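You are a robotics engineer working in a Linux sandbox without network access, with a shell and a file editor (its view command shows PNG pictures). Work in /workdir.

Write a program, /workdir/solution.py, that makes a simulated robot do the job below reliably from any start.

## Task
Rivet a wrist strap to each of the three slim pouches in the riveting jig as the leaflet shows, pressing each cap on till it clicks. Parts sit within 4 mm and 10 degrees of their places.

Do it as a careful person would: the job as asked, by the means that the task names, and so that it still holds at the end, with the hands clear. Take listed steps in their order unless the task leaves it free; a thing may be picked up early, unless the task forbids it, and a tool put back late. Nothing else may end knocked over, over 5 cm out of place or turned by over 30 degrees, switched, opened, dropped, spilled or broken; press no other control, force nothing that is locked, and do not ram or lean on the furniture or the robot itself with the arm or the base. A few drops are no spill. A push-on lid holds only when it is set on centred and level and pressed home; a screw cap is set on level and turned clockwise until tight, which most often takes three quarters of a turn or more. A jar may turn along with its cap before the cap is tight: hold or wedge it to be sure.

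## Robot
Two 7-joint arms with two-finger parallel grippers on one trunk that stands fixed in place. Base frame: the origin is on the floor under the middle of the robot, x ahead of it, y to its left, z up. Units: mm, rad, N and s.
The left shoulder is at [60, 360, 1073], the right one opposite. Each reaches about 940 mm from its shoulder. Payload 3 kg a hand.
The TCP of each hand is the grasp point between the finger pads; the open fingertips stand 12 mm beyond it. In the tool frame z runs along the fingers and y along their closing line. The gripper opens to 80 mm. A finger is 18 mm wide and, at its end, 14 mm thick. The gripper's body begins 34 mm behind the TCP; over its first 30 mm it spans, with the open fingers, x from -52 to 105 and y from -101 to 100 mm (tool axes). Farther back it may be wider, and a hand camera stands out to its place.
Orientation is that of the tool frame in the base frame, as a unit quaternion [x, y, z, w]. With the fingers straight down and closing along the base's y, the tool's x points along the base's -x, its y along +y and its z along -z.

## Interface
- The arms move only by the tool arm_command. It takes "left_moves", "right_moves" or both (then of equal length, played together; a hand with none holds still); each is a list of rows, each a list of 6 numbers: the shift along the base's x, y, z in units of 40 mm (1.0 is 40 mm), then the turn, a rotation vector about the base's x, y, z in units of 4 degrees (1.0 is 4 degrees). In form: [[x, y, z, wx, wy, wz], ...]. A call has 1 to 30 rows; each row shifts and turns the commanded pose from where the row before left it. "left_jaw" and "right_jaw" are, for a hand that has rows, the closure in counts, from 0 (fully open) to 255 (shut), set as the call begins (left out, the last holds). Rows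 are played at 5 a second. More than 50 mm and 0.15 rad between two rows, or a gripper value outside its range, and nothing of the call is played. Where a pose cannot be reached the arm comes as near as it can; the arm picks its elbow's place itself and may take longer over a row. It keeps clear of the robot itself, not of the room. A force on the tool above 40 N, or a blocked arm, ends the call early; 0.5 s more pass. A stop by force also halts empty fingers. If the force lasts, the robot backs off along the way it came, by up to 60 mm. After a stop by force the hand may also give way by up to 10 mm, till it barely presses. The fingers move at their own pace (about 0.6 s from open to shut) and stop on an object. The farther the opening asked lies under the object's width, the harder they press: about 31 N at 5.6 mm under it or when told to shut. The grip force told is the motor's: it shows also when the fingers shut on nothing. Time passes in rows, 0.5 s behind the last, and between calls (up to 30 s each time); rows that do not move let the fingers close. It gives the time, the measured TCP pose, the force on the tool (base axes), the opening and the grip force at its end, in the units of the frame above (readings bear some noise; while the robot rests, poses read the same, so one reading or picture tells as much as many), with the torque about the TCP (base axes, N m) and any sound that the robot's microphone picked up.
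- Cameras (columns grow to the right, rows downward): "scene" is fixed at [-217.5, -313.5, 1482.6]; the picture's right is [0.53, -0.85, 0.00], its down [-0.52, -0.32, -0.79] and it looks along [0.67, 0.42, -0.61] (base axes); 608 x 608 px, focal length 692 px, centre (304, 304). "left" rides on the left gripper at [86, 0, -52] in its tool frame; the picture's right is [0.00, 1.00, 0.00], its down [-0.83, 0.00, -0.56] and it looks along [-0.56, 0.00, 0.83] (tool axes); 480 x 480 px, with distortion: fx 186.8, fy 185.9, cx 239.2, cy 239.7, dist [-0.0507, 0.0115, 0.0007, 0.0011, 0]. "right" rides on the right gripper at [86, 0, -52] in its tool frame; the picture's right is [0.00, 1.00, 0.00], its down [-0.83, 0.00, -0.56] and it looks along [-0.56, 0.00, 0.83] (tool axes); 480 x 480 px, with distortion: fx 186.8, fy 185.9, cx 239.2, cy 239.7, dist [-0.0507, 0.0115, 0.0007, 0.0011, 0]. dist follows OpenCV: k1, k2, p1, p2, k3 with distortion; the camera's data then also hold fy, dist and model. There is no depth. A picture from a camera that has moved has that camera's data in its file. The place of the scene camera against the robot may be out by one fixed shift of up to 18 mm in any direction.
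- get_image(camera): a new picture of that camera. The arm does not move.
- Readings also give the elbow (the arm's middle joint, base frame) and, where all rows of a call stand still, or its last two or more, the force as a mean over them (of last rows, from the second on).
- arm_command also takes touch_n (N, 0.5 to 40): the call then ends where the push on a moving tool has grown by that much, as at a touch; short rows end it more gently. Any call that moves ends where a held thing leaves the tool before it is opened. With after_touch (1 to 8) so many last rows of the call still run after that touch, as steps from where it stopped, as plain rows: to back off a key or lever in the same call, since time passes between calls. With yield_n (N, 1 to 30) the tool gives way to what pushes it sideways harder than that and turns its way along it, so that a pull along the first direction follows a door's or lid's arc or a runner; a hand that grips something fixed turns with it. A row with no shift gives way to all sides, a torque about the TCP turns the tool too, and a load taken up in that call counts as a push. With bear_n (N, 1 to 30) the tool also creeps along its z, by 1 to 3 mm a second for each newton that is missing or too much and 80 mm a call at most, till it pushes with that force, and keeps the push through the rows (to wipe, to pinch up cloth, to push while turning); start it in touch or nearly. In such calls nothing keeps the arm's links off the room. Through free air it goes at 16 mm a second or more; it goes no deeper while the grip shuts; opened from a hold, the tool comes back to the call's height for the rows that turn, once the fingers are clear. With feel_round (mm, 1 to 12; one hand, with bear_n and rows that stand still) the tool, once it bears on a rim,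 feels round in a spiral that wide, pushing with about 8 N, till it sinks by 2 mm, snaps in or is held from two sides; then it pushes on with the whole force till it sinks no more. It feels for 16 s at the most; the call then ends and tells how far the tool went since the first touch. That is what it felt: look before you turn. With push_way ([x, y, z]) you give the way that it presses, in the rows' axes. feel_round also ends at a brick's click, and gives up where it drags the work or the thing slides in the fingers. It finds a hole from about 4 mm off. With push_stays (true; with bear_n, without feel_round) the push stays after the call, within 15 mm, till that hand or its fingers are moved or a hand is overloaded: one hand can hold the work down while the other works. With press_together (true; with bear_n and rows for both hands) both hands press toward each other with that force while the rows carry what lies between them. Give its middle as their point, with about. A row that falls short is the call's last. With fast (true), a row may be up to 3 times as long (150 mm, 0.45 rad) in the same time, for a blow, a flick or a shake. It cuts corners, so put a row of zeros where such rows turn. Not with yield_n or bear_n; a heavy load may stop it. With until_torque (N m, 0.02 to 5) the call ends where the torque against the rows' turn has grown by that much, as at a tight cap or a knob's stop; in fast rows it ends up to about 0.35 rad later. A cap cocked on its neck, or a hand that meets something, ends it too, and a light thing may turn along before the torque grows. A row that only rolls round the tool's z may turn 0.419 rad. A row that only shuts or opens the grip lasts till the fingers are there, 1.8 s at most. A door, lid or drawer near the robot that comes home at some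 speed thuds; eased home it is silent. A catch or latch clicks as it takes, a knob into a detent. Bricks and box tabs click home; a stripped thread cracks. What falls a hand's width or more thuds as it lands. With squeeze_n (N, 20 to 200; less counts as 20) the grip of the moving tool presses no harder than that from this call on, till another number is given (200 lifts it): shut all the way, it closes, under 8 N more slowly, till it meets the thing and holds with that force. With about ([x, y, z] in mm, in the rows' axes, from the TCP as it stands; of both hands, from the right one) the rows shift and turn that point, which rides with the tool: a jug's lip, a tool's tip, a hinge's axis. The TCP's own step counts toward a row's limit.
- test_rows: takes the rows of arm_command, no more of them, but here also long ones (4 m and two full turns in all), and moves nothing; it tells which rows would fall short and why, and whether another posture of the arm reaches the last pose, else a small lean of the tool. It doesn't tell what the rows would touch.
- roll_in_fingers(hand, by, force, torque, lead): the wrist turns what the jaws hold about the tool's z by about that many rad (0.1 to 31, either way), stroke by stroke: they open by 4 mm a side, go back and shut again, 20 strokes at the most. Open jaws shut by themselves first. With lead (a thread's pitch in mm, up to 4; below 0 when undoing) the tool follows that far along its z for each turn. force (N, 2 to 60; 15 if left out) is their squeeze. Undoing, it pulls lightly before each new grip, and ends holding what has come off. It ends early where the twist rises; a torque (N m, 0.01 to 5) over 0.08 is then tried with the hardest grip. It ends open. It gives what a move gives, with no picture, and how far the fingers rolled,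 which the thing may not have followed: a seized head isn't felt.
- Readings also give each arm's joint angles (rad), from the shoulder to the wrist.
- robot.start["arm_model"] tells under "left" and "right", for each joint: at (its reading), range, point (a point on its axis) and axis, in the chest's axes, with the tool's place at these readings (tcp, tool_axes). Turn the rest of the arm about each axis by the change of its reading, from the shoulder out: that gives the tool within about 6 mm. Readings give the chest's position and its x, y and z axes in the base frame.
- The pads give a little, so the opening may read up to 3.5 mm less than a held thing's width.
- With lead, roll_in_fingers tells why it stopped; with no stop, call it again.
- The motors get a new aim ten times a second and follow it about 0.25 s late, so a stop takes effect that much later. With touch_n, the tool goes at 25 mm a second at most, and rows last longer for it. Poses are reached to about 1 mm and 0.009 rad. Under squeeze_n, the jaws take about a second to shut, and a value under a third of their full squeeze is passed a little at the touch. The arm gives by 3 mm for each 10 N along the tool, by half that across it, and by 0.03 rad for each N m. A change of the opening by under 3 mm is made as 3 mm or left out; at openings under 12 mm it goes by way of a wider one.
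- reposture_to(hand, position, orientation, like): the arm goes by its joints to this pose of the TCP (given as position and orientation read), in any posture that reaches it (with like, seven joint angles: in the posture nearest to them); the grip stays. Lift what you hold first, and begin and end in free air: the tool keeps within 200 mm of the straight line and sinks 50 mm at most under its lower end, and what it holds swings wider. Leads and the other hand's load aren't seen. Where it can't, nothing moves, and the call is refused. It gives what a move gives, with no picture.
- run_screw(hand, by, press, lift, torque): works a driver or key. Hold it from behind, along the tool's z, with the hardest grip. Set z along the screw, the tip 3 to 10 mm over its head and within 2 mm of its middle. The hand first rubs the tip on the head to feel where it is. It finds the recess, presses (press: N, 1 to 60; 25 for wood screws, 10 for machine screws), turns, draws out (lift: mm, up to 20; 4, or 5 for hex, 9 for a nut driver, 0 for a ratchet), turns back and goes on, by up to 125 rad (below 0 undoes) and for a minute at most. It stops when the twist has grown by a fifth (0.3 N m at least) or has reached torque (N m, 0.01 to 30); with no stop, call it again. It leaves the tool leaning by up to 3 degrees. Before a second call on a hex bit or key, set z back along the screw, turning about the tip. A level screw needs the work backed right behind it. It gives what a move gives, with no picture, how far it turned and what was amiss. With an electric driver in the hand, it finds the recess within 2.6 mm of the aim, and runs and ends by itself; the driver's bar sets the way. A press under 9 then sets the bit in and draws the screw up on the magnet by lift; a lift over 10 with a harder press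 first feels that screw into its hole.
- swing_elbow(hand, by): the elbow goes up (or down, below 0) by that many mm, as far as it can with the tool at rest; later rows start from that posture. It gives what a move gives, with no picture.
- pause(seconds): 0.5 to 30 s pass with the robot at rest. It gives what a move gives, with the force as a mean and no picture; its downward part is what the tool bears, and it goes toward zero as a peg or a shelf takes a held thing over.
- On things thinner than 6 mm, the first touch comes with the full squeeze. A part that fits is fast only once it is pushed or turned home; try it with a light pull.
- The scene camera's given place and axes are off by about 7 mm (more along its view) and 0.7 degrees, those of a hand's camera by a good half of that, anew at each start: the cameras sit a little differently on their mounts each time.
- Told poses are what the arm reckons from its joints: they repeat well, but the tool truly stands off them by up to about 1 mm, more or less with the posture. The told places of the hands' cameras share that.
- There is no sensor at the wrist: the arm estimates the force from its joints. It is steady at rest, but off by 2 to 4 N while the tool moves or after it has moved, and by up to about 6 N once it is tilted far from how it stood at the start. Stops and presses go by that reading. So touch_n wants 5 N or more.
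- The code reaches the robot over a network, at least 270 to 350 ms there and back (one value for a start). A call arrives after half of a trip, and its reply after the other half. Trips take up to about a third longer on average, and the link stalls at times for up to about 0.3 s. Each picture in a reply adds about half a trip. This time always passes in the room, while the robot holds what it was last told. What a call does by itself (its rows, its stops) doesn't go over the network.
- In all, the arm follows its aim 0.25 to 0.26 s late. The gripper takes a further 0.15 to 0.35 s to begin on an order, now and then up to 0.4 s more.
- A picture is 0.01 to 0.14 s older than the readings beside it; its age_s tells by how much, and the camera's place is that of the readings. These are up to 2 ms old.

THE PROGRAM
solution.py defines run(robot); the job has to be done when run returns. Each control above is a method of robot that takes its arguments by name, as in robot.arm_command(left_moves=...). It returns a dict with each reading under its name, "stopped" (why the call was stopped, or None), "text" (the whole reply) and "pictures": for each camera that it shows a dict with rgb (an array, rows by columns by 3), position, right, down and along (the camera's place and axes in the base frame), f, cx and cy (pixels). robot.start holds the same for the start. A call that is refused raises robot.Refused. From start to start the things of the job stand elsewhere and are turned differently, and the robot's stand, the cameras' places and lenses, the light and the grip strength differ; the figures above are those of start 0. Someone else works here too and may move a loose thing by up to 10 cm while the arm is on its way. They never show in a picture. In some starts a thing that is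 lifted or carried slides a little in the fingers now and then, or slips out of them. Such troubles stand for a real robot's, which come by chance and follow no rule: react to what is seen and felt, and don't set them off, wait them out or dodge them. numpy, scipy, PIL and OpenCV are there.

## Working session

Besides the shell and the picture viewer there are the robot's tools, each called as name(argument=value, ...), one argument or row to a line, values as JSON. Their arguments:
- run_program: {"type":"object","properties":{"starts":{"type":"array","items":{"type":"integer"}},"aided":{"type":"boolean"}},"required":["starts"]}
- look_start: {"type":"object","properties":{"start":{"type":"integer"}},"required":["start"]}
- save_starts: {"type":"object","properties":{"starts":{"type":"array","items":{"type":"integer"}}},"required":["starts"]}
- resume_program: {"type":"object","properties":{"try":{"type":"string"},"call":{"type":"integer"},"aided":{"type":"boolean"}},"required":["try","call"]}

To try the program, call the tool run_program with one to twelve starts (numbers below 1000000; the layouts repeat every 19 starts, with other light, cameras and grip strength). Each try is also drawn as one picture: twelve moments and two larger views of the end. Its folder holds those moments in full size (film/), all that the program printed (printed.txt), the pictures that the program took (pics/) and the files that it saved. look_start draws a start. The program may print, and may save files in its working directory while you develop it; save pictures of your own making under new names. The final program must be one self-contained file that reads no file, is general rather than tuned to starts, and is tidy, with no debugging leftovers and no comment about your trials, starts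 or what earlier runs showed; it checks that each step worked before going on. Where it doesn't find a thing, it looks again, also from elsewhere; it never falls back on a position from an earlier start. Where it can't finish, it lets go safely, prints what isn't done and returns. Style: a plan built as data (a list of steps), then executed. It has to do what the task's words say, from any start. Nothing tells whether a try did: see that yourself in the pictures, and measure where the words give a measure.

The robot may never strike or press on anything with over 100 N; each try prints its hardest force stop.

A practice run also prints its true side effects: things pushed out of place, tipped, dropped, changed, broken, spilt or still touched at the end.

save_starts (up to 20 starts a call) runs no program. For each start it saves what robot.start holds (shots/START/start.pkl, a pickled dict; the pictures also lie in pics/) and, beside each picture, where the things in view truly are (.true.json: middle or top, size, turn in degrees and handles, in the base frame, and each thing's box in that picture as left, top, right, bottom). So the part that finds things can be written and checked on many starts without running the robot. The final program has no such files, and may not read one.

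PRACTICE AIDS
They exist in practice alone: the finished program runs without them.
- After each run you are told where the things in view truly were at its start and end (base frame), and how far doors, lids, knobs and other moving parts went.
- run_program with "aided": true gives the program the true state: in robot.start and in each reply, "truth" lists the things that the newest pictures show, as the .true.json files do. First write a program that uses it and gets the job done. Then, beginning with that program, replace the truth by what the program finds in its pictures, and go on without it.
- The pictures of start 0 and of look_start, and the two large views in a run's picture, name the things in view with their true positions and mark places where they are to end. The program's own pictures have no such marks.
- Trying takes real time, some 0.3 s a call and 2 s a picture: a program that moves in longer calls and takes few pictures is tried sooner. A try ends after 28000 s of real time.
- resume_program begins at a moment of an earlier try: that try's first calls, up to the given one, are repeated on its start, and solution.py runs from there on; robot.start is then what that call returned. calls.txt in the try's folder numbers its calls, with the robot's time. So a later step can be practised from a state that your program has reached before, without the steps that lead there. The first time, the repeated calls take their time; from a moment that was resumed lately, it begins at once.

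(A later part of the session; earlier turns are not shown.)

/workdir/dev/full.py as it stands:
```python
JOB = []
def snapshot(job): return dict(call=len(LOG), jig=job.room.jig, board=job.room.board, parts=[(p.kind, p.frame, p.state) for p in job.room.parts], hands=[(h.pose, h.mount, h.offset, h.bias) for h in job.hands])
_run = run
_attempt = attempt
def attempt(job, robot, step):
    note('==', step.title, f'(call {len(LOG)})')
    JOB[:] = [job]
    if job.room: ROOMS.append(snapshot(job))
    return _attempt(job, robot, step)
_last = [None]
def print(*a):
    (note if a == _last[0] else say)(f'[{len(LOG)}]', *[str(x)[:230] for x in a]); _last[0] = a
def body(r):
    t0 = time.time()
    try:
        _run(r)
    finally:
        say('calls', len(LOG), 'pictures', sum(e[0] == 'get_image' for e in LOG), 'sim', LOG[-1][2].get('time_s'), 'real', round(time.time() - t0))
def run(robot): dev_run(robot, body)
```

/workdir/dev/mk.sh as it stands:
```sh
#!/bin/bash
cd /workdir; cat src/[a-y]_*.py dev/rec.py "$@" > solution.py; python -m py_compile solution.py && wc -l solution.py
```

```bash
cd /workdir && cat src/g_grips.py && cat dev/posts.py && grep -n "KINDS" -A14 src/e_room.py | head -60
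```

```text
# ---------------------------------------------------------------- grips

Grip = namedtuple('Grip', 'pose opening width grade')
Grip.__doc__ = """A way to take a part, with the jaws' opening before and their width on it. `grade`
tells how often the part has then to be set down and taken anew before it can go into the jig; a
fraction more marks an awkward grip."""

YAWS = sorted(span(-120, 120, 10), key=abs)
LEAST_TILT, MOST_TILT = {'post': -30, 'pouch': -70, 'tab': -30, 'cap': -46}, 48
FLIPPING_GRIP = (15, 45, 108, 0)
LEVEL = {'post': 5, 'pouch': 5, 'tab': 3.5, 'cap': 12}
STEM_WIDTH, HEAD_WIDTH, CAP_WIDTH, POUCH_WIDTH = 3.4, 11.0, 11.7, 46.5
# Where along a tab it can be held, and its width there.
TAB_HOLDS = ((-1, 20.8), (5, 20.8), (8.5, 20.8), (-8, 20.8), (TAB_RING, 17), (-20, 17), (-29, 17), (-32, 17), (TAB_STUD, 7.5), (-49, 7.5))


def post_grips(place):
    """By the stem; in a corner, with one finger sweeping it in. A lying post is stood up, or else first moved into the open."""
    lean, azimuth = lean_of(place), heading(place[:3, 2])
    head, stem, tip = apply(place, [(0, 0, 2), (0, 0, POST_HEAD + 2), (0, 0, POST_LENGTH)])
    if lean < 10:
        for yaw in YAWS:
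            yield Grip(pose_at(stem, (5, 0, FINGERTIP), yaw), 20, STEM_WIDTH, 0)
        for along, aside, tilt, yaw in itertools.product((0, -5), (0, 15, -15, 34, -34), (-3, -6, -10, -20), span(-40, 40, 5)):
            yield Grip(pose_at(stem, (along, aside, FINGERTIP), yaw, tilt), min(OPEN, 20 + 2 * abs(aside)), STEM_WIDTH, 1)
    elif lean < 70:
        for side, tilt in itertools.product((1, -1), (0, 10, 20, 30)):
            above_head = apply(place, (0, 0, POST_HEAD + 1 + abs(lean - tilt) / 10))
            yield Grip(pose_at(above_head, (side * (4 - tilt / 5), 0, FINGERTIP), azimuth + 90 - 90 * side, side * tilt), 22, STEM_WIDTH, 1)
    else:
        yield Grip(pose_at(head, (-5, 0, 8.7), azimuth, 45), 24, HEAD_WIDTH, 1)
        yield Grip(pose_at(head, (3, 0, 9.3), azimuth + 180, -28), 24, HEAD_WIDTH, 1)
        under = np.r_[tip[:2], bottom(placed(place, SOLIDS['post']))]
        for askew, half_turn in itertools.product((0, 10, -10, 20, -20, 30, -30), (0, 180)):
            pose = pose_at(under, (0, 0, FINGERTIP + 1), azimuth + half_turn + askew)
            yield Grip(pose, 18 + abs(askew) / 10, STEM_WIDTH, 2 + abs(askew) / 100)


def pouch_grips(place):
    """Across the body; for the jig, from the flap's end, where the camera sees the hole. One that
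    lies on its face is taken by the far end, so that the hand can tip it over its flap."""
    for choice in [*itertools.product((15, 19), (0, -20, 20, 40), (55, 75, 95, 35, 115, 25), (0, 180)), FLIPPING_GRIP]:
        height, tilt, along, half_turn = choice
        middle = apply(place, (along, POUCH_MIDDLE[1], POUCH_HIGH[2] / 2))
        pose = np.r_[middle + (0, 0, height - POUCH_HIGH[2] / 2 + abs(tilt) / 15), yaw_of(place) + half_turn, tilt]
        grade = 1 + (choice != FLIPPING_GRIP) if lean_of(place) > 90 else int(choice != (15, 0, 55, 0) or lean_of(place) > 1)
        yield Grip(pose, 53 + height, POUCH_WIDTH, grade)


def tab_grips(place):
    """Across the head; where there is no room for that, by the ring or the band."""
    lowest = bottom(placed(place, SOLIDS['tab'][:1]))
    for (along, width), spare, half_turn in itertools.product(TAB_HOLDS, (11, 6.5), (0, 180)):
        x, y, z = apply(place, (along, 0, 0))
        pose = pose_at((x, y, max(lowest, z - 2.5)), (0, 0, FINGERTIP + 0.6), yaw_of(place) + half_turn)
        yield Grip(pose, width + spare, width, int((along, half_turn) != (-1, 0) or lean_of(place) > 9))


def cap_grips(place):
    """By its rim. A toppled cap gets a quarter turn, twice if it lies on its dome, or is first moved into the open."""
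    lean, azimuth, middle = lean_of(place), heading(place[:3, 2]), apply(place, (0, 0, 2.4))
    if lean < 50:
        for along, tilt, rise, yaw in itertools.product((0, -4, 4), (0, -15), (0, 2), YAWS):
            pose = pose_at(place[:3, 3], (along, 0, FINGERTIP + 0.8 + rise - tilt / 8), yaw, tilt)
            yield Grip(pose, 26 + rise, CAP_WIDTH, int(any((along, tilt, rise, lean > 1))))
    elif lean < 135:
        yield Grip(pose_at(middle, (-3, 0, 10.2), azimuth, 45), 24, CAP_WIDTH, 1)
        yield Grip(pose_at(middle, (3, 0, 9.3), azimuth + 180, -28), 24, CAP_WIDTH, 1)
        for quarter, width in enumerate((CAP_WIDTH, CAP_TOP - 1) * 2):
            yield Grip(pose_at(middle, (0, 0, FINGERTIP - 4), azimuth + 90 * quarter), 24, width, 2)
    else:
        for yaw in span(-165, 180, 15):
            yield Grip(pose_at(middle, (-3.2, 0, 11.2), yaw, 45), 24, CAP_WIDTH, 1)
            yield Grip(pose_at(middle, (0, 0, FINGERTIP - 3.5), yaw), 24, CAP_WIDTH, 2)


Kind = namedtuple('Kind', 'spot mark settle views height backs least shape spread grips centre')
Kind.__doc__ = """How a part is found: `spot` gives places where its `mark` may be, and `settle` its frame from so
many `views`, taken from this `height` and these distances, at `least` with this support. How it is measured from
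nearby: its `shape` and the `spread` of the fit. How it is taken: its `grips`, which bring its `centre` midway
between the fingers."""
NEAR_FIRST, FAR_FIRST = (15, 70, 110, 150), (70, 100, 45, 150, 15)
KINDS = {
    'post': Kind(spot_posts, (0, 0, 4), settle_post, 3, 105, NEAR_FIRST, 0.5, post_shape, FLAT, post_grips, (0, 0, 8)),
    'pouch': Kind(spot_pouches, (*POUCH_MIDDLE, 0), settle_pouch, 2, 150, FAR_FIRST, 0.5,
                  pouch_shape, FLAT_TURNING, pouch_grips, (*POUCH_MIDDLE, 0)),
    'tab': Kind(spot_tabs, (TAB_STUD, 0, 0), settle_tab, 2, 120, NEAR_FIRST, 0.32, lying_tab_shape, FLAT_TURNING, tab_grips, (0, 0, 0)),
    'cap': Kind(spot_caps, (0, 0, 2.4), settle_cap, 3, 105, NEAR_FIRST, 0.55, cap_shape, FLAT, cap_grips, (0, 0, 2.4)),
}


def footprint(part):
    """A level frame under a part's mark, at the height of its underside."""
    return level(*apply(part.frame, KINDS[part.kind].mark)[:2], bottom(part.solid[:2]), yaw_of(part.frame))


def lay(room, part, place):
    """Note where a part was seen. If it lies nearly level, or nearly on the floor, it is taken to do so exactly."""
    middle = apply(place, (*KINDS[part.kind].centre[:2], 0))
    part.frame = level(*place[:2, 3], middle[2], yaw_of(place)) if lean_of(place) < LEVEL[part.kind] else place
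    if part.kind in PROFILES:
        lowest = apply(part.frame, turned(PROFILES[part.kind]))[:, 2].min()
    else:
        lowest = bottom(part.solid[:1]) if lean_of(part.frame) < 10 else math.inf
    gap = lowest - room.floor(middle, part)
    if (-1.5 if part.kind == 'cap' else -3.5) < gap < 2.5:
        part.frame = frame((0, 0, -gap)) @ part.frame


def wound(hand, pose):
    """The pose with its yaw counted the way that the wrist can turn."""
    middle = heading(pose[:2] - hand.shoulder[:2]) - 45 * hand.side
    return np.r_[pose[:3], middle + wrap(pose[3] - middle), pose[4]]


def choose_grip(room, part, hands, able, limit=math.inf, spent=()):
    """The easiest hand and grip for a part, or None. Only the `able` hands reach its place in the
    jig. Setting the part down once counts 10 toward the limit, a tight place up to 25; without a
    limit, the hand may go where it has next to no room."""
    options = []
    for rank, hand in enumerate(hands):
        grips = [grip._replace(pose=wound(hand, grip.pose), grade=max(grip.grade, int(hand not in able)))
                 for grip in KINDS[part.kind].grips(part.frame) if 10 * grip.grade < limit]
        gaps = room.gaps(hand, [grip.pose for grip in grips], 40, only_tall=True) if grips else []
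        for grip, gap in zip(grips, gaps):
            effort = (10 * grip.grade + 1.2 * max(0, 20 - gap) + 0.05 * max(0, 80 - reach_margin(hand, grip.pose)) + rank
                      + 0.01 * (abs(grip.pose[3]) + abs(grip.pose[4])) + 0.1 * abs(grip.opening - grips[0].opening)
                      + 8 * sum(hand is used and np.abs(grip.pose - pose).max() < 8 for used, pose in spent))
            if effort < limit and gap > -1.5:
                options.append((effort, hand, grip))
    for tall, low in ((2.5, 0.3 if spent else 2.5), (-1.5, 0.3))[:1 + (limit == math.inf)]:
        for _, hand, grip in sorted(options, key=lambda option: option[0]):
            if room.allows(hand, grip.pose, grip.opening, (), part, tall, low):
                return hand, grip
    return None


def has_grip(room, part, place, hands, able, limit=math.inf):
    """Whether a part could be taken if it lay at this place."""
    before, part.frame = part.frame, place
    choice = choose_grip(room, part, hands, able, limit)
    part.frame = before
    return choice is not None


def choose_slide(room, part, hands, able):
    """For a part that has no room round it: a hand, a pose with the shut fingers on its top, and
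    a shift that slides it to where it can be taken; else None."""
    start, others = part.frame, room.things(but=part)
    frames, halves = (np.array(column) for column in zip(*placed(level(0, 0, 2) @ start, SOLIDS[part.kind][:2])))
    top = np.r_[apply(start, KINDS[part.kind].centre)[:2], frames[0, 2, 3] + halves[0, 2] - 2]
    for distance, azimuth in itertools.product((15, 30, 50), yaw_of(start) + span(0, 330, 30)):
        shift = np.r_[turn(0, 0, azimuth)[:2, 0] * distance, 0, 0, 0]
        gaps = separation(np.array([frame(share * shift[:3]) @ frames for share in span(0, 1, 0.2)]), halves, others)
        better = gaps.min() > min(gaps[0] - 0.5, 0) and has_grip(room, part, frame(shift[:3]) @ start, hands, able)
        for hand, yaw, ahead in itertools.product(hands, (0, 90, -90, 180), (0, 4, 8)) if better else ():
            pose = wound(hand, pose_at(top + ahead * unit(shift[:3]), (0, 0, FINGERTIP), yaw_of(start) + yaw))
            if all(room.allows(hand, pose + share * shift, 0, (), part, tall=5, low=1) for share in (0, 0.5, 1)):
                return hand, pose, shift
    return None


def choose_sweep(room, hands, place):
    """For a pouch that stands on its edge: a hand and the poses between which its shut fingers push it over; else None."""
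    def space(side):
        pieces = placed(place @ level(-POUCH_MIDDLE[0], 45 * side - POUCH_MIDDLE[1], 12), SOLIDS['pouch'])
        return separation(np.array([[middle for middle, _ in pieces]]), np.array([half for _, half in pieces]), room.things())[0]

    for side, hand, yaw in itertools.product(sorted((1, -1), key=space, reverse=True), hands, (0, 180, 90, -90)):
        ends = [wound(hand, pose_at(apply(place, (0, side * y, 42)), (0, 0, FINGERTIP), yaw_of(place) + yaw)) for y in (-50, 25)]
        if abs(ends[0][3] - ends[1][3]) < 1 and all(room.allows(hand, pose, 0, tall=12) for pose in ends):
            return (hand, *ends)
    return None


def level_tilt(part, held):
    """The tilt that comes nearest to making a held part upright."""
    return float(np.clip(math.degrees(math.atan2(held[0, 2], -held[2, 2])), LEAST_TILT[part.kind], MOST_TILT))


def withdrawn(pose, rise):
    """Where the open fingers go from a part: up, or back if it has to fall over toward the hand."""
    return np.r_[apply(tool_frame(pose), (0, 0, -70)), pose[3:]] if is_flipping(pose) else raised(pose, rise)


def is_free(room, part, place):
    """Whether a part could lie at this place on the table, well apart from the other things."""
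    pieces = placed(place, SOLIDS[part.kind])
    points = np.vstack([apply(inverse(room.jig) @ middle, corners(-half, half))[:, :2] for middle, half in pieces])
    low, high = np.transpose(TABLE_TOP)
    frames, halves = (np.array(column) for column in zip(*pieces))
    return (points > low + 25).all() and (points < high - 25).all() and separation(frames[None], halves, room.things(but=part))[0] > 25


def choose_rest(room, hand, hands, able):
    """A pose that sets the held part down where it can be taken in a better grip, and its frame there.
    A lying post may roll a little. To give a cap a quarter turn, the camera has to dip past the table's edge."""
    part, held, grip, load = hand.part, hand.held, hand.grip, hand.load[:2]
    tilt = level_tilt(part, held) if grip.grade < 2 else grip.pose[4]
    lowest = (finger_solid if part.kind == 'cap' else hand_solid)(grip.opening) + load
    height = room.table - bottom(placed(tool_frame((0, 0, 0, 0, tilt)), lowest))
    resting = tool_frame((0, 0, 0, 0, tilt)) @ held
    twist, righted = yaw_of(resting), grip.grade < 2 and (part.kind != 'cap' or lean_of(resting) < 45)
    swings = (0, 35, -35) if part.kind == 'post' and not righted else (0,)
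    yaws = sorted(span(-180, 165, 15), key=lambda yaw: yaw ** 2 + wrap(yaw + twist) ** 2)
    spots = sorted(apply(room.jig, grid(span(-170, 50, 20), span(-430, 610, 20), [0])), key=lambda spot: apart(spot, hand.pose))
    for choosy, spot, yaw in itertools.product((True, False), spots, yaws):
        pose = wound(hand, np.r_[spot[:2], height, yaw, tilt])
        if any(np.abs(pose - tried).max() < 40 for _, tried in part.spent):
            continue
        rest = tool_frame(pose) @ held
        if righted:
            rest = level(*rest[:2, 3], room.table, yaw_of(rest))
        if reach_margin(hand, pose) > 40 and is_free(room, part, rest) and room.allows(hand, raised(pose, 8), grip.opening, load, part, low=8) \
                and room.allows(hand, withdrawn(pose, 25), grip.opening, (), part, tall=10):
            rolled = [frame(rest[:3, 3], turn(0, 0, swing) @ rest[:3, :3]) for swing in swings]
            if not choosy or all(has_grip(room, part, place, hands, able, 4 if righted else 14) for place in rolled):
                return pose, rest
    raise Trouble(f'no free spot for the {part.kind}')
# development only: the plan up to the posts
PLAN[8:] = []
LIMIT = 260
```

```bash
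cd /workdir && dev/mk.sh dev/full.py dev/posts.py
```

```text
2159 solution.py
```

run_program(
  starts=[131,112,93,74,55,36,116,118,119,125,17,21],
  aided=true,
)

```text
start 131: the program ran to its end; ended at 271 s after 140 calls; force stops 0; side effects: none; picture: runs/038_start131/film.png
truly, at the start (base frame, mm): rivet post middle [565.0, -39.0, 744.0], turned 52.0 degrees; slim pouch middle [474.0, 385.0, 751.0], turned -14.0 degrees; short strap tab middle [484.0, -90.0, 763.0], turned -180.0 degrees; rivet post middle [546.0, -17.0, 747.0], turned -124.0 degrees; slim pouch middle [499.0, 487.0, 751.0], turned -179.0 degrees; short strap tab middle [484.0, -140.0, 763.0], turned -180.0 degrees; rivet post middle [557.0, -272.0, 747.0], turned -51.0 degrees; slim pouch middle [570.0, 621.0, 751.0], turned 174.0 degrees; short strap tab middle [484.0, -190.0, 763.0], turned -180.0 degrees; rivet cap middle [602.0, -90.0, 763.0], turned -90.0 degrees; rivet cap middle [602.0, -140.0, 763.0], turned -90.0 degrees; rivet cap middle [602.0, -190.0, 763.0], turned -90.0 degrees; strap leaflet middle [684.0, 165.0, 888.0], turned -90.0 degrees; riveting jig middle [515.0, 165.0, 754.0], turned -90.0 degrees; rivet board middle [540.0, -140.0, 751.0], turned -90.0 degrees; short wrist strap middle [394.0, -190.0, 751.0]
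truly, at the end (base frame, mm): rivet post middle [470.0, 70.0, 764.0], turned 170.0 degrees; slim pouch middle [474.0, 385.0, 751.0], turned -14.0 degrees; short strap tab middle [484.0, -90.0, 763.0], turned -180.0 degrees; rivet post middle [470.0, 260.0, 764.0], turned -110.0 degrees; slim pouch middle [499.0, 487.0, 751.0], turned -179.0 degrees; short strap tab middle [484.0, -140.0, 763.0], turned -180.0 degrees; rivet post middle [470.0, 165.0, 764.0], turned -50.0 degrees; slim pouch middle [570.0, 621.0, 751.0], turned 174.0 degrees; short strap tab middle [484.0, -190.0, 763.0], turned -180.0 degrees; rivet cap middle [602.0, -90.0, 763.0], turned -90.0 degrees; rivet cap middle [602.0, -140.0, 763.0], turned -90.0 degrees; rivet cap middle [602.0, -190.0, 763.0], turned -90.0 degrees; riveting jig middle [515.0, 165.0, 754.0], turned -90.0 degrees; short wrist strap middle [394.0, -90.0, 751.0]; rivet board middle [540.0, -140.0, 751.0], turned -90.0 degrees; strap leaflet middle [684.0, 165.0, 888.0], turned -90.0 degrees
[141] All three straps are riveted.
calls 141 pictures 46 sim None real 464

start 112: the program ran to its end; ended at 284 s after 144 calls; force stops 0; side effects: none; picture: runs/038_start112/film.png
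truly, at the start (base frame, mm): rivet post middle [565.0, -39.0, 744.0], turned 52.0 degrees; slim pouch middle [474.0, 385.0, 751.0], turned -14.0 degrees; short strap tab middle [484.0, -90.0, 763.0], turned -180.0 degrees; rivet post middle [546.0, -17.0, 747.0], turned -124.0 degrees; slim pouch middle [499.0, 487.0, 751.0], turned -179.0 degrees; short strap tab middle [484.0, -140.0, 763.0], turned -180.0 degrees; rivet post middle [557.0, -272.0, 747.0], turned -51.0 degrees; slim pouch middle [570.0, 621.0, 751.0], turned 174.0 degrees; short strap tab middle [484.0, -190.0, 763.0], turned -180.0 degrees; rivet cap middle [602.0, -90.0, 763.0], turned -90.0 degrees; rivet cap middle [602.0, -140.0, 763.0], turned -90.0 degrees; rivet cap middle [602.0, -190.0, 763.0], turned -90.0 degrees; strap leaflet middle [684.0, 165.0, 888.0], turned -90.0 degrees; short wrist strap middle [394.0, -190.0, 751.0]; rivet board middle [540.0, -140.0, 751.0], turned -90.0 degrees; short wrist strap middle [394.0, -140.0, 751.0]
truly, at the end (base frame, mm): rivet post middle [470.0, 70.0, 764.0], turned 105.0 degrees; slim pouch middle [474.0, 385.0, 751.0], turned -14.0 degrees; short strap tab middle [484.0, -90.0, 763.0], turned -180.0 degrees; rivet post middle [470.0, 260.0, 764.0], turned -109.0 degrees; slim pouch middle [499.0, 487.0, 751.0], turned -179.0 degrees; rivet post middle [470.0, 165.0, 764.0], turned -50.0 degrees; slim pouch middle [570.0, 621.0, 751.0], turned 174.0 degrees; rivet cap middle [602.0, -90.0, 763.0], turned -90.0 degrees; rivet cap middle [602.0, -140.0, 763.0], turned -90.0 degrees; rivet cap middle [602.0, -190.0, 763.0], turned -90.0 degrees; riveting jig middle [515.0, 165.0, 754.0], turned -90.0 degrees; short wrist strap middle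 [394.0, -90.0, 751.0]; strap leaflet middle [684.0, 165.0, 888.0], turned -90.0 degrees; rivet board middle [540.0, -140.0, 751.0], turned -90.0 degrees; short wrist strap middle [394.0, -140.0, 751.0]
[76] set a post into the middle anvil: a post was no longer where it had been
[145] All three straps are riveted.
calls 145 pictures 48 sim None real 477

start 93: the program ran to its end; ended at 257 s after 130 calls; force stops 0; side effects: none; picture: runs/038_start93/film.png
truly, at the start (base frame, mm): rivet post middle [565.0, -39.0, 744.0], turned 52.0 degrees; slim pouch middle [474.0, 385.0, 751.0], turned -14.0 degrees; short strap tab middle [484.0, -90.0, 763.0], turned -180.0 degrees; rivet post middle [546.0, -17.0, 747.0], turned -124.0 degrees; slim pouch middle [499.0, 487.0, 751.0], turned -179.0 degrees; short strap tab middle [484.0, -140.0, 763.0], turned -180.0 degrees; rivet post middle [557.0, -272.0, 747.0], turned -51.0 degrees; slim pouch middle [570.0, 621.0, 751.0], turned 174.0 degrees; short strap tab middle [484.0, -190.0, 763.0], turned -180.0 degrees; rivet cap middle [602.0, -90.0, 763.0], turned -90.0 degrees; rivet cap middle [602.0, -140.0, 763.0], turned -90.0 degrees; rivet cap middle [602.0, -190.0, 763.0], turned -90.0 degrees; strap leaflet middle [684.0, 165.0, 888.0], turned -90.0 degrees; riveting jig middle [515.0, 165.0, 754.0], turned -90.0 degrees; short wrist strap middle [394.0, -190.0, 751.0]; rivet board middle [540.0, -140.0, 751.0], turned -90.0 degrees
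truly, at the end (base frame, mm): rivet post middle [470.0, 70.0, 764.0], turned 151.0 degrees; slim pouch middle [474.0, 385.0, 751.0], turned -14.0 degrees; short strap tab middle [484.0, -90.0, 763.0], turned -180.0 degrees; rivet post middle [470.0, 260.0, 764.0], turned -110.0 degrees; slim pouch middle [499.0, 487.0, 751.0], turned -179.0 degrees; rivet post middle [470.0, 165.0, 764.0], turned -50.0 degrees; slim pouch middle [570.0, 621.0, 751.0], turned 174.0 degrees; rivet cap middle [602.0, -90.0, 763.0], turned -90.0 degrees; rivet cap middle [602.0, -140.0, 763.0], turned -90.0 degrees; rivet cap middle [602.0, -190.0, 763.0], turned -90.0 degrees; riveting jig middle [515.0, 165.0, 754.0], turned -90.0 degrees; rivet board middle [540.0, -140.0, 751.0], turned -90.0 degrees; strap leaflet middle [684.0, 165.0, 888.0], turned -90.0 degrees
[131] All three straps are riveted.
calls 131 pictures 40 sim None real 441

start 74: the program ran to its end; ended at 455 s after 240 calls; force stops 0; side effects: none; picture: runs/038_start74/film.png
truly, at the start (base frame, mm): rivet post middle [565.0, -39.0, 744.0], turned 52.0 degrees; slim pouch middle [474.0, 385.0, 751.0], turned -14.0 degrees; short strap tab middle [484.0, -90.0, 763.0], turned -180.0 degrees; rivet post middle [546.0, -17.0, 747.0], turned -124.0 degrees; slim pouch middle [499.0, 487.0, 751.0], turned -179.0 degrees; short strap tab middle [484.0, -140.0, 763.0], turned -180.0 degrees; rivet post middle [557.0, -272.0, 747.0], turned -51.0 degrees; slim pouch middle [570.0, 621.0, 751.0], turned 174.0 degrees; short strap tab middle [484.0, -190.0, 763.0], turned -180.0 degrees; rivet cap middle [602.0, -90.0, 763.0], turned -90.0 degrees; rivet cap middle [602.0, -140.0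, 763.0], turned -90.0 degrees; rivet cap middle [602.0, -190.0, 763.0], turned -90.0 degrees; strap leaflet middle [684.0, 165.0, 888.0], turned -90.0 degrees; riveting jig middle [515.0, 165.0, 754.0], turned -90.0 degrees; rivet board middle [540.0, -140.0, 751.0], turned -90.0 degrees; short wrist strap middle [394.0, -190.0, 751.0]
truly, at the end (base frame, mm): rivet post middle [470.0, 70.0, 764.0], turned 165.0 degrees; slim pouch middle [474.0, 385.0, 751.0], turned -14.0 degrees; short strap tab middle [484.0, -90.0, 763.0], turned -180.0 degrees; rivet post middle [470.0, 261.0, 764.0], turned -109.0 degrees; slim pouch middle [499.0, 487.0, 751.0], turned -179.0 degrees; short strap tab middle [484.0, -140.0, 763.0], turned -180.0 degrees; rivet post middle [470.0, 165.0, 764.0], turned -70.0 degrees; slim pouch middle [570.0, 621.0, 751.0], turned 174.0 degrees; short strap tab middle [484.0, -190.0, 763.0], turned -180.0 degrees; rivet cap middle [602.0, -90.0, 763.0], turned -90.0 degrees; rivet cap middle [602.0, -140.0, 763.0], turned -90.0 degrees; rivet cap middle [602.0, -190.0, 763.0], turned -90.0 degrees; riveting jig middle [515.0, 165.0, 754.0], turned -90.0 degrees; short wrist strap middle [394.0, -90.0, 751.0]; strap leaflet middle [684.0, 165.0, 888.0], turned -90.0 degrees; rivet board middle [540.0, -140.0, 751.0], turned -90.0 degrees
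[76] set a post into the middle anvil: the post slipped out of the fingers
[241] All three straps are riveted.
calls 241 pictures 85 sim None real 743

start 55: the program ran to its end; ended at 489 s after 260 calls; force stops 0; side effects: none; picture: runs/038_start55/film.png
truly, at the start (base frame, mm): rivet post middle [565.0, -39.0, 744.0], turned 52.0 degrees; slim pouch middle [474.0, 385.0, 751.0], turned -14.0 degrees; short strap tab middle [484.0, -90.0, 763.0], turned -180.0 degrees; rivet post middle [546.0, -17.0, 747.0], turned -124.0 degrees; slim pouch middle [499.0, 487.0, 751.0], turned -179.0 degrees; short strap tab middle [484.0, -140.0, 763.0], turned -180.0 degrees; rivet post middle [557.0, -272.0, 747.0], turned -51.0 degrees; slim pouch middle [570.0, 621.0, 751.0], turned 174.0 degrees; short strap tab middle [484.0, -190.0, 763.0], turned -180.0 degrees; rivet cap middle [602.0, -90.0, 763.0], turned -90.0 degrees; rivet cap middle [602.0, -140.0, 763.0], turned -90.0 degrees; rivet cap middle [602.0, -190.0, 763.0], turned -90.0 degrees; strap leaflet middle [684.0, 165.0, 888.0], turned -90.0 degrees; riveting jig middle [515.0, 165.0, 754.0], turned -90.0 degrees; short wrist strap middle [394.0, -190.0, 751.0]; short wrist strap middle [394.0, -140.0, 751.0]
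truly, at the end (base frame, mm): rivet post middle [415.0, -26.0, 744.0], turned 121.0 degrees; slim pouch middle [474.0, 385.0, 751.0], turned -14.0 degrees; short strap tab middle [484.0, -90.0, 763.0], turned -180.0 degrees; rivet post middle [469.0, 260.0, 764.0], turned -109.0 degrees; slim pouch middle [499.0, 487.0, 751.0], turned -179.0 degrees; short strap tab middle [484.0, -140.0, 763.0], turned -180.0 degrees; rivet post middle [470.0, 166.0, 764.0], turned -48.0 degrees; slim pouch middle [570.0, 621.0, 751.0], turned 174.0 degrees; short strap tab middle [484.0, -190.0, 763.0], turned -180.0 degrees; rivet cap middle [602.0, -90.0, 763.0], turned -90.0 degrees; rivet cap middle [602.0, -140.0, 763.0], turned -90.0 degrees; rivet cap middle [602.0, -190.0, 763.0], turned -90.0 degrees; rivet board middle [540.0, -140.0, 751.0], turned -90.0 degrees; short wrist strap middle [394.0, -190.0, 751.0]; short wrist strap middle [394.0, -140.0, 751.0]; short wrist strap middle [394.0, -90.0, 751.0]
[89] set a post into the middle anvil: a post was no longer where it had been
calls 261 pictures 100 sim 488.6 real 772
ABORT too many calls

start 36: the program ran to its end; ended at 331 s after 183 calls; force stops 0; side effects: none; picture: runs/038_start36/film.png
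truly, at the start (base frame, mm): rivet post middle [565.0, -39.0, 744.0], turned 52.0 degrees; slim pouch middle [474.0, 385.0, 751.0], turned -14.0 degrees; short strap tab middle [484.0, -90.0, 763.0], turned 180.0 degrees; rivet post middle [545.0, -18.0, 747.0], turned -124.0 degrees; slim pouch middle [499.0, 487.0, 751.0], turned -179.0 degrees; short strap tab middle [484.0, -140.0, 763.0], turned 180.0 degrees; rivet post middle [557.0, -272.0, 747.0], turned -51.0 degrees; slim pouch middle [571.0, 620.0, 751.0], turned 174.0 degrees; short strap tab middle [484.0, -190.0, 763.0], turned 180.0 degrees; rivet cap middle [602.0, -90.0, 763.0], turned -90.0 degrees; rivet cap middle [602.0, -140.0, 763.0], turned -90.0 degrees; rivet cap middle [602.0, -190.0, 763.0], turned -90.0 degrees; strap leaflet middle [685.0, 165.0, 888.0], turned -90.0 degrees; riveting jig middle [515.0, 165.0, 754.0], turned -90.0 degrees; rivet board middle [540.0, -140.0, 751.0], turned -90.0 degrees; short wrist strap middle [394.0, -190.0, 751.0]
truly, at the end (base frame, mm): rivet post middle [470.0, 165.0, 764.0], turned 130.0 degrees; slim pouch middle [474.0, 385.0, 751.0], turned -14.0 degrees; short strap tab middle [484.0, -90.0, 763.0], turned 180.0 degrees; rivet post middle [470.0, 260.0, 764.0], turned -110.0 degrees; slim pouch middle [499.0, 487.0, 751.0], turned -179.0 degrees; short strap tab middle [484.0, -140.0, 763.0], turned 180.0 degrees; rivet post middle [470.0, 70.0, 764.0], turned -77.0 degrees; short strap tab middle [484.0, -190.0, 763.0], turned 180.0 degrees; rivet cap middle [602.0, -90.0, 763.0], turned -90.0 degrees; rivet cap middle [602.0, -140.0, 763.0], turned -90.0 degrees; rivet cap middle [602.0, -190.0, 763.0], turned -90.0 degrees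; riveting jig middle [515.0, 165.0, 754.0], turned -90.0 degrees; strap leaflet middle [685.0, 165.0, 888.0], turned -90.0 degrees; short wrist strap middle [394.0, -90.0, 751.0]; rivet board middle [540.0, -140.0, 751.0], turned -90.0 degrees; short wrist strap middle [394.0, -140.0, 751.0]
[78] set a post into the middle anvil: the post slipped out of the fingers
[115] set a post into the middle anvil: a post was no longer where it had been
[184] All three straps are riveted.
calls 184 pictures 61 sim None real 563

start 116: the program ran to its end; ended at 272 s after 145 calls; force stops 0; side effects: none; picture: runs/038_start116/film.png
truly, at the start (base frame, mm): rivet post middle [442.0, -161.0, 744.0], turned -148.0 degrees; slim pouch middle [590.0, 348.0, 751.0], turned -162.0 degrees; short strap tab middle [353.0, -239.0, 763.0], turned -165.0 degrees; rivet post middle [594.0, -278.0, 747.0], turned 172.0 degrees; slim pouch middle [368.0, 344.0, 751.0], turned -6.0 degrees; short strap tab middle [366.0, -287.0, 763.0], turned -165.0 degrees; rivet post middle [326.0, -212.0, 756.0], turned -74.0 degrees; slim pouch middle [431.0, 510.0, 751.0], turned 172.0 degrees; short strap tab middle [380.0, -335.0, 763.0], turned -165.0 degrees; rivet cap middle [467.0, -207.0, 763.0], turned -75.0 degrees; rivet cap middle [481.0, -256.0, 763.0], turned -75.0 degrees; rivet cap middle [494.0, -304.0, 763.0], turned -75.0 degrees; strap leaflet middle [635.0, 65.0, 888.0], turned -90.0 degrees; riveting jig middle [465.0, 65.0, 754.0], turned -90.0 degrees; rivet board middle [421.0, -272.0, 751.0], turned -75.0 degrees; short wrist strap middle [293.0, -359.0, 751.0]
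truly, at the end (base frame, mm): rivet post middle [420.0, -30.0, 764.0], turned 170.0 degrees; slim pouch middle [590.0, 348.0, 751.0], turned -162.0 degrees; short strap tab middle [353.0, -239.0, 763.0], turned -165.0 degrees; rivet post middle [419.0, 65.0, 764.0], turned 170.0 degrees; slim pouch middle [368.0, 344.0, 751.0], turned -6.0 degrees; short strap tab middle [366.0, -287.0, 763.0], turned -165.0 degrees; rivet post middle [420.0, 161.0, 764.0], turned -14.0 degrees; slim pouch middle [431.0, 510.0, 751.0], turned 172.0 degrees; short strap tab middle [380.0, -335.0, 763.0], turned -165.0 degrees; rivet cap middle [467.0, -207.0, 763.0], turned -75.0 degrees; riveting jig middle [465.0, 65.0, 754.0], turned -90.0 degrees; strap leaflet middle [635.0, 65.0, 888.0], turned -90.0 degrees; rivet board middle [421.0, -272.0, 751.0], turned -75.0 degrees; short wrist strap middle [267.0, -263.0, 750.0]; short wrist strap middle [280.0, -311.0, 751.0]; short wrist strap middle [293.0, -359.0, 751.0]
[146] All three straps are riveted.
calls 146 pictures 37 sim None real 466

start 118: the program ran to its end; ended at 277 s after 131 calls; force stops 0; side effects: none; picture: runs/038_start118/film.png
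truly, at the start (base frame, mm): rivet post middle [381.0, -365.0, 747.0], turned 15.0 degrees; slim pouch middle [427.0, 288.0, 751.0], turned 172.0 degrees; short strap tab middle [375.0, -200.0, 763.0], turned -175.0 degrees; rivet post middle [443.0, -122.0, 747.0], turned -104.0 degrees; slim pouch middle [589.0, 402.0, 751.0], turned 171.0 degrees; short strap tab middle [379.0, -250.0, 763.0], turned -175.0 degrees; rivet post middle [543.0, -179.0, 744.0], turned 109.0 degrees; slim pouch middle [354.0, 504.0, 751.0], turned 176.0 degrees; short strap tab middle [384.0, -300.0, 763.0], turned -175.0 degrees; rivet cap middle [493.0, -189.0, 763.0], turned -85.0 degrees; rivet cap middle [497.0, -239.0, 763.0], turned -85.0 degrees; rivet cap middle [502.0, -289.0, 763.0], turned -85.0 degrees; strap leaflet middle [635.0, 65.0, 888.0], turned -90.0 degrees; riveting jig middle [465.0, 65.0, 754.0], turned -90.0 degrees; rivet board middle [435.0, -245.0, 751.0], turned -85.0 degrees; short wrist strap middle [295.0, -308.0, 751.0]
truly, at the end (base frame, mm): rivet post middle [420.0, 65.0, 764.0], turned 15.0 degrees; slim pouch middle [427.0, 288.0, 751.0], turned 172.0 degrees; short strap tab middle [375.0, -200.0, 763.0], turned -175.0 degrees; rivet post middle [420.0, 160.0, 764.0], turned -104.0 degrees; slim pouch middle [589.0, 402.0, 751.0], turned 171.0 degrees; short strap tab middle [379.0, -250.0, 763.0], turned -175.0 degrees; rivet post middle [420.0, -30.0, 764.0], turned 60.0 degrees; short strap tab middle [384.0, -300.0, 763.0], turned -175.0 degrees; rivet cap middle [493.0, -189.0, 763.0], turned -85.0 degrees; rivet cap middle [497.0, -239.0, 763.0], turned -85.0 degrees; rivet cap middle [502.0, -289.0, 763.0], turned -85.0 degrees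; riveting jig middle [465.0, 65.0, 754.0], turned -90.0 degrees; rivet board middle [435.0, -245.0, 751.0], turned -85.0 degrees; strap leaflet middle [635.0, 65.0, 888.0], turned -90.0 degrees; short wrist strap middle [286.0, -208.0, 751.0]; short wrist strap middle [290.0, -258.0, 751.0]
[132] All three straps are riveted.
calls 132 pictures 40 sim None real 465

start 119: the program ran to its end; ended at 244 s after 126 calls; force stops 0; side effects: none; picture: runs/038_start119/film.png
truly, at the start (base frame, mm): rivet post middle [565.0, -326.0, 747.0], turned -68.0 degrees; slim pouch middle [482.0, 323.0, 751.0], turned 180.0 degrees; short strap tab middle [415.0, -150.0, 763.0], turned 177.0 degrees; rivet post middle [519.0, -103.0, 744.0], turned -49.0 degrees; slim pouch middle [593.0, 452.0, 751.0], turned -174.0 degrees; short strap tab middle [413.0, -200.0, 763.0], turned 177.0 degrees; rivet post middle [306.0, -24.0, 747.0], turned -64.0 degrees; slim pouch middle [559.0, 586.0, 751.0], turned -74.0 degrees; short strap tab middle [410.0, -250.0, 763.0], turned 177.0 degrees; rivet cap middle [533.0, -155.0, 763.0], turned -93.0 degrees; rivet cap middle [531.0, -205.0, 763.0], turned -93.0 degrees; rivet cap middle [529.0, -255.0, 763.0], turned -93.0 degrees; strap leaflet middle [634.0, 115.0, 888.0], turned -90.0 degrees; rivet board middle [469.0, -202.0, 751.0], turned -93.0 degrees; riveting jig middle [465.0, 115.0, 754.0], turned -90.0 degrees; short wrist strap middle [321.0, -246.0, 751.0]
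truly, at the end (base frame, mm): rivet post middle [420.0, 116.0, 764.0], turned -71.0 degrees; slim pouch middle [482.0, 323.0, 751.0], turned 180.0 degrees; short strap tab middle [415.0, -150.0, 763.0], turned 177.0 degrees; rivet post middle [420.0, 20.0, 764.0], turned -43.0 degrees; slim pouch middle [593.0, 452.0, 751.0], turned -174.0 degrees; short strap tab middle [413.0, -200.0, 763.0], turned 177.0 degrees; rivet post middle [420.0, 210.0, 764.0], turned -71.0 degrees; slim pouch middle [559.0, 586.0, 751.0], turned -74.0 degrees; rivet cap middle [533.0, -155.0, 763.0], turned -93.0 degrees; rivet cap middle [531.0, -205.0, 763.0], turned -93.0 degrees; riveting jig middle [465.0, 115.0, 754.0], turned -90.0 degrees; short wrist strap middle [326.0, -146.0, 751.0]; strap leaflet middle [634.0, 115.0, 888.0], turned -90.0 degrees; rivet board middle [469.0, -202.0, 751.0], turned -93.0 degrees; short wrist strap middle [323.0, -196.0, 751.0]; short wrist strap middle [321.0, -246.0, 751.0]
[105] set a post into the right anvil: the post slipped out of the fingers
[127] All three straps are riveted.
calls 127 pictures 41 sim None real 427

start 125: the program ran to its end; ended at 249 s after 136 calls; force stops 0; side effects: none; picture: runs/038_start125/film.png
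truly, at the start (base frame, mm): rivet post middle [453.0, -121.0, 756.0], turned 152.0 degrees; slim pouch middle [481.0, 342.0, 751.0], turned -167.0 degrees; short strap tab middle [362.0, -158.0, 763.0], turned -174.0 degrees; rivet post middle [530.0, -150.0, 744.0], turned 115.0 degrees; slim pouch middle [641.0, 444.0, 751.0], turned -174.0 degrees; short strap tab middle [367.0, -208.0, 763.0], turned -174.0 degrees; rivet post middle [582.0, -78.0, 747.0], turned -61.0 degrees; slim pouch middle [577.0, 576.0, 751.0], turned 52.0 degrees; short strap tab middle [372.0, -257.0, 763.0], turned -174.0 degrees; rivet cap middle [480.0, -146.0, 763.0], turned -84.0 degrees; rivet cap middle [485.0, -196.0, 763.0], turned -84.0 degrees; rivet cap middle [490.0, -246.0, 763.0], turned -84.0 degrees; strap leaflet middle [684.0, 115.0, 888.0], turned -90.0 degrees; rivet board middle [423.0, -202.0, 751.0], turned -84.0 degrees; short wrist strap middle [285.0, -266.0, 744.0]; riveting jig middle [515.0, 115.0, 754.0], turned -90.0 degrees
truly, at the end (base frame, mm): rivet post middle [470.0, 211.0, 764.0], turned 153.0 degrees; slim pouch middle [481.0, 342.0, 751.0], turned -167.0 degrees; short strap tab middle [362.0, -158.0, 763.0], turned -174.0 degrees; rivet post middle [470.0, 20.0, 764.0], turned 105.0 degrees; slim pouch middle [641.0, 444.0, 751.0], turned -174.0 degrees; short strap tab middle [367.0, -208.0, 763.0], turned -174.0 degrees; rivet post middle [470.0, 116.0, 764.0], turned -101.0 degrees; slim pouch middle [577.0, 576.0, 751.0], turned 52.0 degrees; short strap tab middle [372.0, -257.0, 763.0], turned -174.0 degrees; rivet cap middle [480.0, -146.0, 763.0], turned -84.0 degrees; rivet cap middle [485.0, -196.0, 763.0], turned -84.0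 degrees; rivet cap middle [490.0, -246.0, 763.0], turned -84.0 degrees; riveting jig middle [515.0, 115.0, 754.0], turned -90.0 degrees; strap leaflet middle [684.0, 115.0, 888.0], turned -90.0 degrees; rivet board middle [423.0, -202.0, 751.0], turned -84.0 degrees; short wrist strap middle [275.0, -167.0, 744.0]
[137] All three straps are riveted.
calls 137 pictures 40 sim None real 441

start 17: the program ran to its end; ended at 309 s after 169 calls; force stops 0; side effects: none; picture: runs/038_start17/film.png
truly, at the start (base frame, mm): rivet post middle [565.0, -39.0, 744.0], turned 52.0 degrees; slim pouch middle [474.0, 385.0, 751.0], turned -14.0 degrees; short strap tab middle [484.0, -90.0, 763.0], turned 180.0 degrees; rivet post middle [545.0, -18.0, 747.0], turned -124.0 degrees; slim pouch middle [499.0, 487.0, 751.0], turned -179.0 degrees; short strap tab middle [484.0, -140.0, 763.0], turned 180.0 degrees; rivet post middle [557.0, -272.0, 747.0], turned -51.0 degrees; slim pouch middle [571.0, 620.0, 751.0], turned 174.0 degrees; short strap tab middle [484.0, -190.0, 763.0], turned 180.0 degrees; rivet cap middle [602.0, -90.0, 763.0], turned -90.0 degrees; rivet cap middle [602.0, -140.0, 763.0], turned -90.0 degrees; rivet cap middle [602.0, -190.0, 763.0], turned -90.0 degrees; strap leaflet middle [685.0, 165.0, 888.0], turned -90.0 degrees; rivet board middle [540.0, -140.0, 751.0], turned -90.0 degrees; short wrist strap middle [394.0, -190.0, 751.0]; riveting jig middle [515.0, 165.0, 754.0], turned -90.0 degrees
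truly, at the end (base frame, mm): rivet post middle [470.0, 70.0, 764.0], turned 139.0 degrees; slim pouch middle [474.0, 385.0, 751.0], turned -14.0 degrees; short strap tab middle [484.0, -90.0, 763.0], turned 180.0 degrees; rivet post middle [470.0, 260.0, 764.0], turned -109.0 degrees; slim pouch middle [499.0, 487.0, 751.0], turned -179.0 degrees; rivet post middle [470.0, 165.0, 764.0], turned -49.0 degrees; slim pouch middle [571.0, 620.0, 751.0], turned 174.0 degrees; rivet cap middle [602.0, -90.0, 763.0], turned -90.0 degrees; rivet cap middle [602.0, -140.0, 763.0], turned -90.0 degrees; rivet cap middle [602.0, -190.0, 763.0], turned -90.0 degrees; riveting jig middle [515.0, 165.0, 754.0], turned -90.0 degrees; rivet board middle [540.0, -140.0, 751.0], turned -90.0 degrees; strap leaflet middle [685.0, 165.0, 888.0], turned -90.0 degrees
[170] All three straps are riveted.
calls 170 pictures 41 sim None real 539

start 21: the program ran to its end; ended at 247 s after 123 calls; force stops 0; side effects: none; picture: runs/038_start21/film.png
truly, at the start (base frame, mm): rivet post middle [442.0, -161.0, 744.0], turned -148.0 degrees; slim pouch middle [590.0, 348.0, 751.0], turned -162.0 degrees; short strap tab middle [353.0, -239.0, 763.0], turned -165.0 degrees; rivet post middle [594.0, -278.0, 747.0], turned 172.0 degrees; slim pouch middle [368.0, 344.0, 751.0], turned -6.0 degrees; short strap tab middle [366.0, -287.0, 763.0], turned -165.0 degrees; rivet post middle [326.0, -212.0, 756.0], turned -74.0 degrees; slim pouch middle [431.0, 510.0, 751.0], turned 172.0 degrees; short strap tab middle [380.0, -335.0, 763.0], turned -165.0 degrees; rivet cap middle [467.0, -207.0, 763.0], turned -75.0 degrees; rivet cap middle [481.0,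 -256.0, 763.0], turned -75.0 degrees; rivet cap middle [494.0, -304.0, 763.0], turned -75.0 degrees; strap leaflet middle [635.0, 65.0, 888.0], turned -90.0 degrees; rivet board middle [421.0, -272.0, 751.0], turned -75.0 degrees; short wrist strap middle [293.0, -359.0, 751.0]; short wrist strap middle [280.0, -311.0, 751.0]
truly, at the end (base frame, mm): rivet post middle [420.0, -30.0, 765.0], turned -164.0 degrees; slim pouch middle [590.0, 348.0, 751.0], turned -162.0 degrees; short strap tab middle [353.0, -239.0, 763.0], turned -165.0 degrees; rivet post middle [420.0, 65.0, 764.0], turned 170.0 degrees; slim pouch middle [368.0, 344.0, 751.0], turned -6.0 degrees; short strap tab middle [366.0, -287.0, 763.0], turned -165.0 degrees; rivet post middle [420.0, 160.0, 764.0], turned -13.0 degrees; slim pouch middle [431.0, 510.0, 751.0], turned 172.0 degrees; short strap tab middle [380.0, -335.0, 763.0], turned -165.0 degrees; rivet cap middle [467.0, -207.0, 763.0], turned -75.0 degrees; rivet cap middle [481.0, -256.0, 763.0], turned -75.0 degrees; rivet cap middle [494.0, -304.0, 763.0], turned -75.0 degrees; riveting jig middle [465.0, 65.0, 754.0], turned -90.0 degrees; strap leaflet middle [635.0, 65.0, 888.0], turned -90.0 degrees; rivet board middle [421.0, -272.0, 751.0], turned -75.0 degrees; short wrist strap middle [267.0, -263.0, 750.0]
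[124] All three straps are riveted.
calls 124 pictures 36 sim None real 429
```

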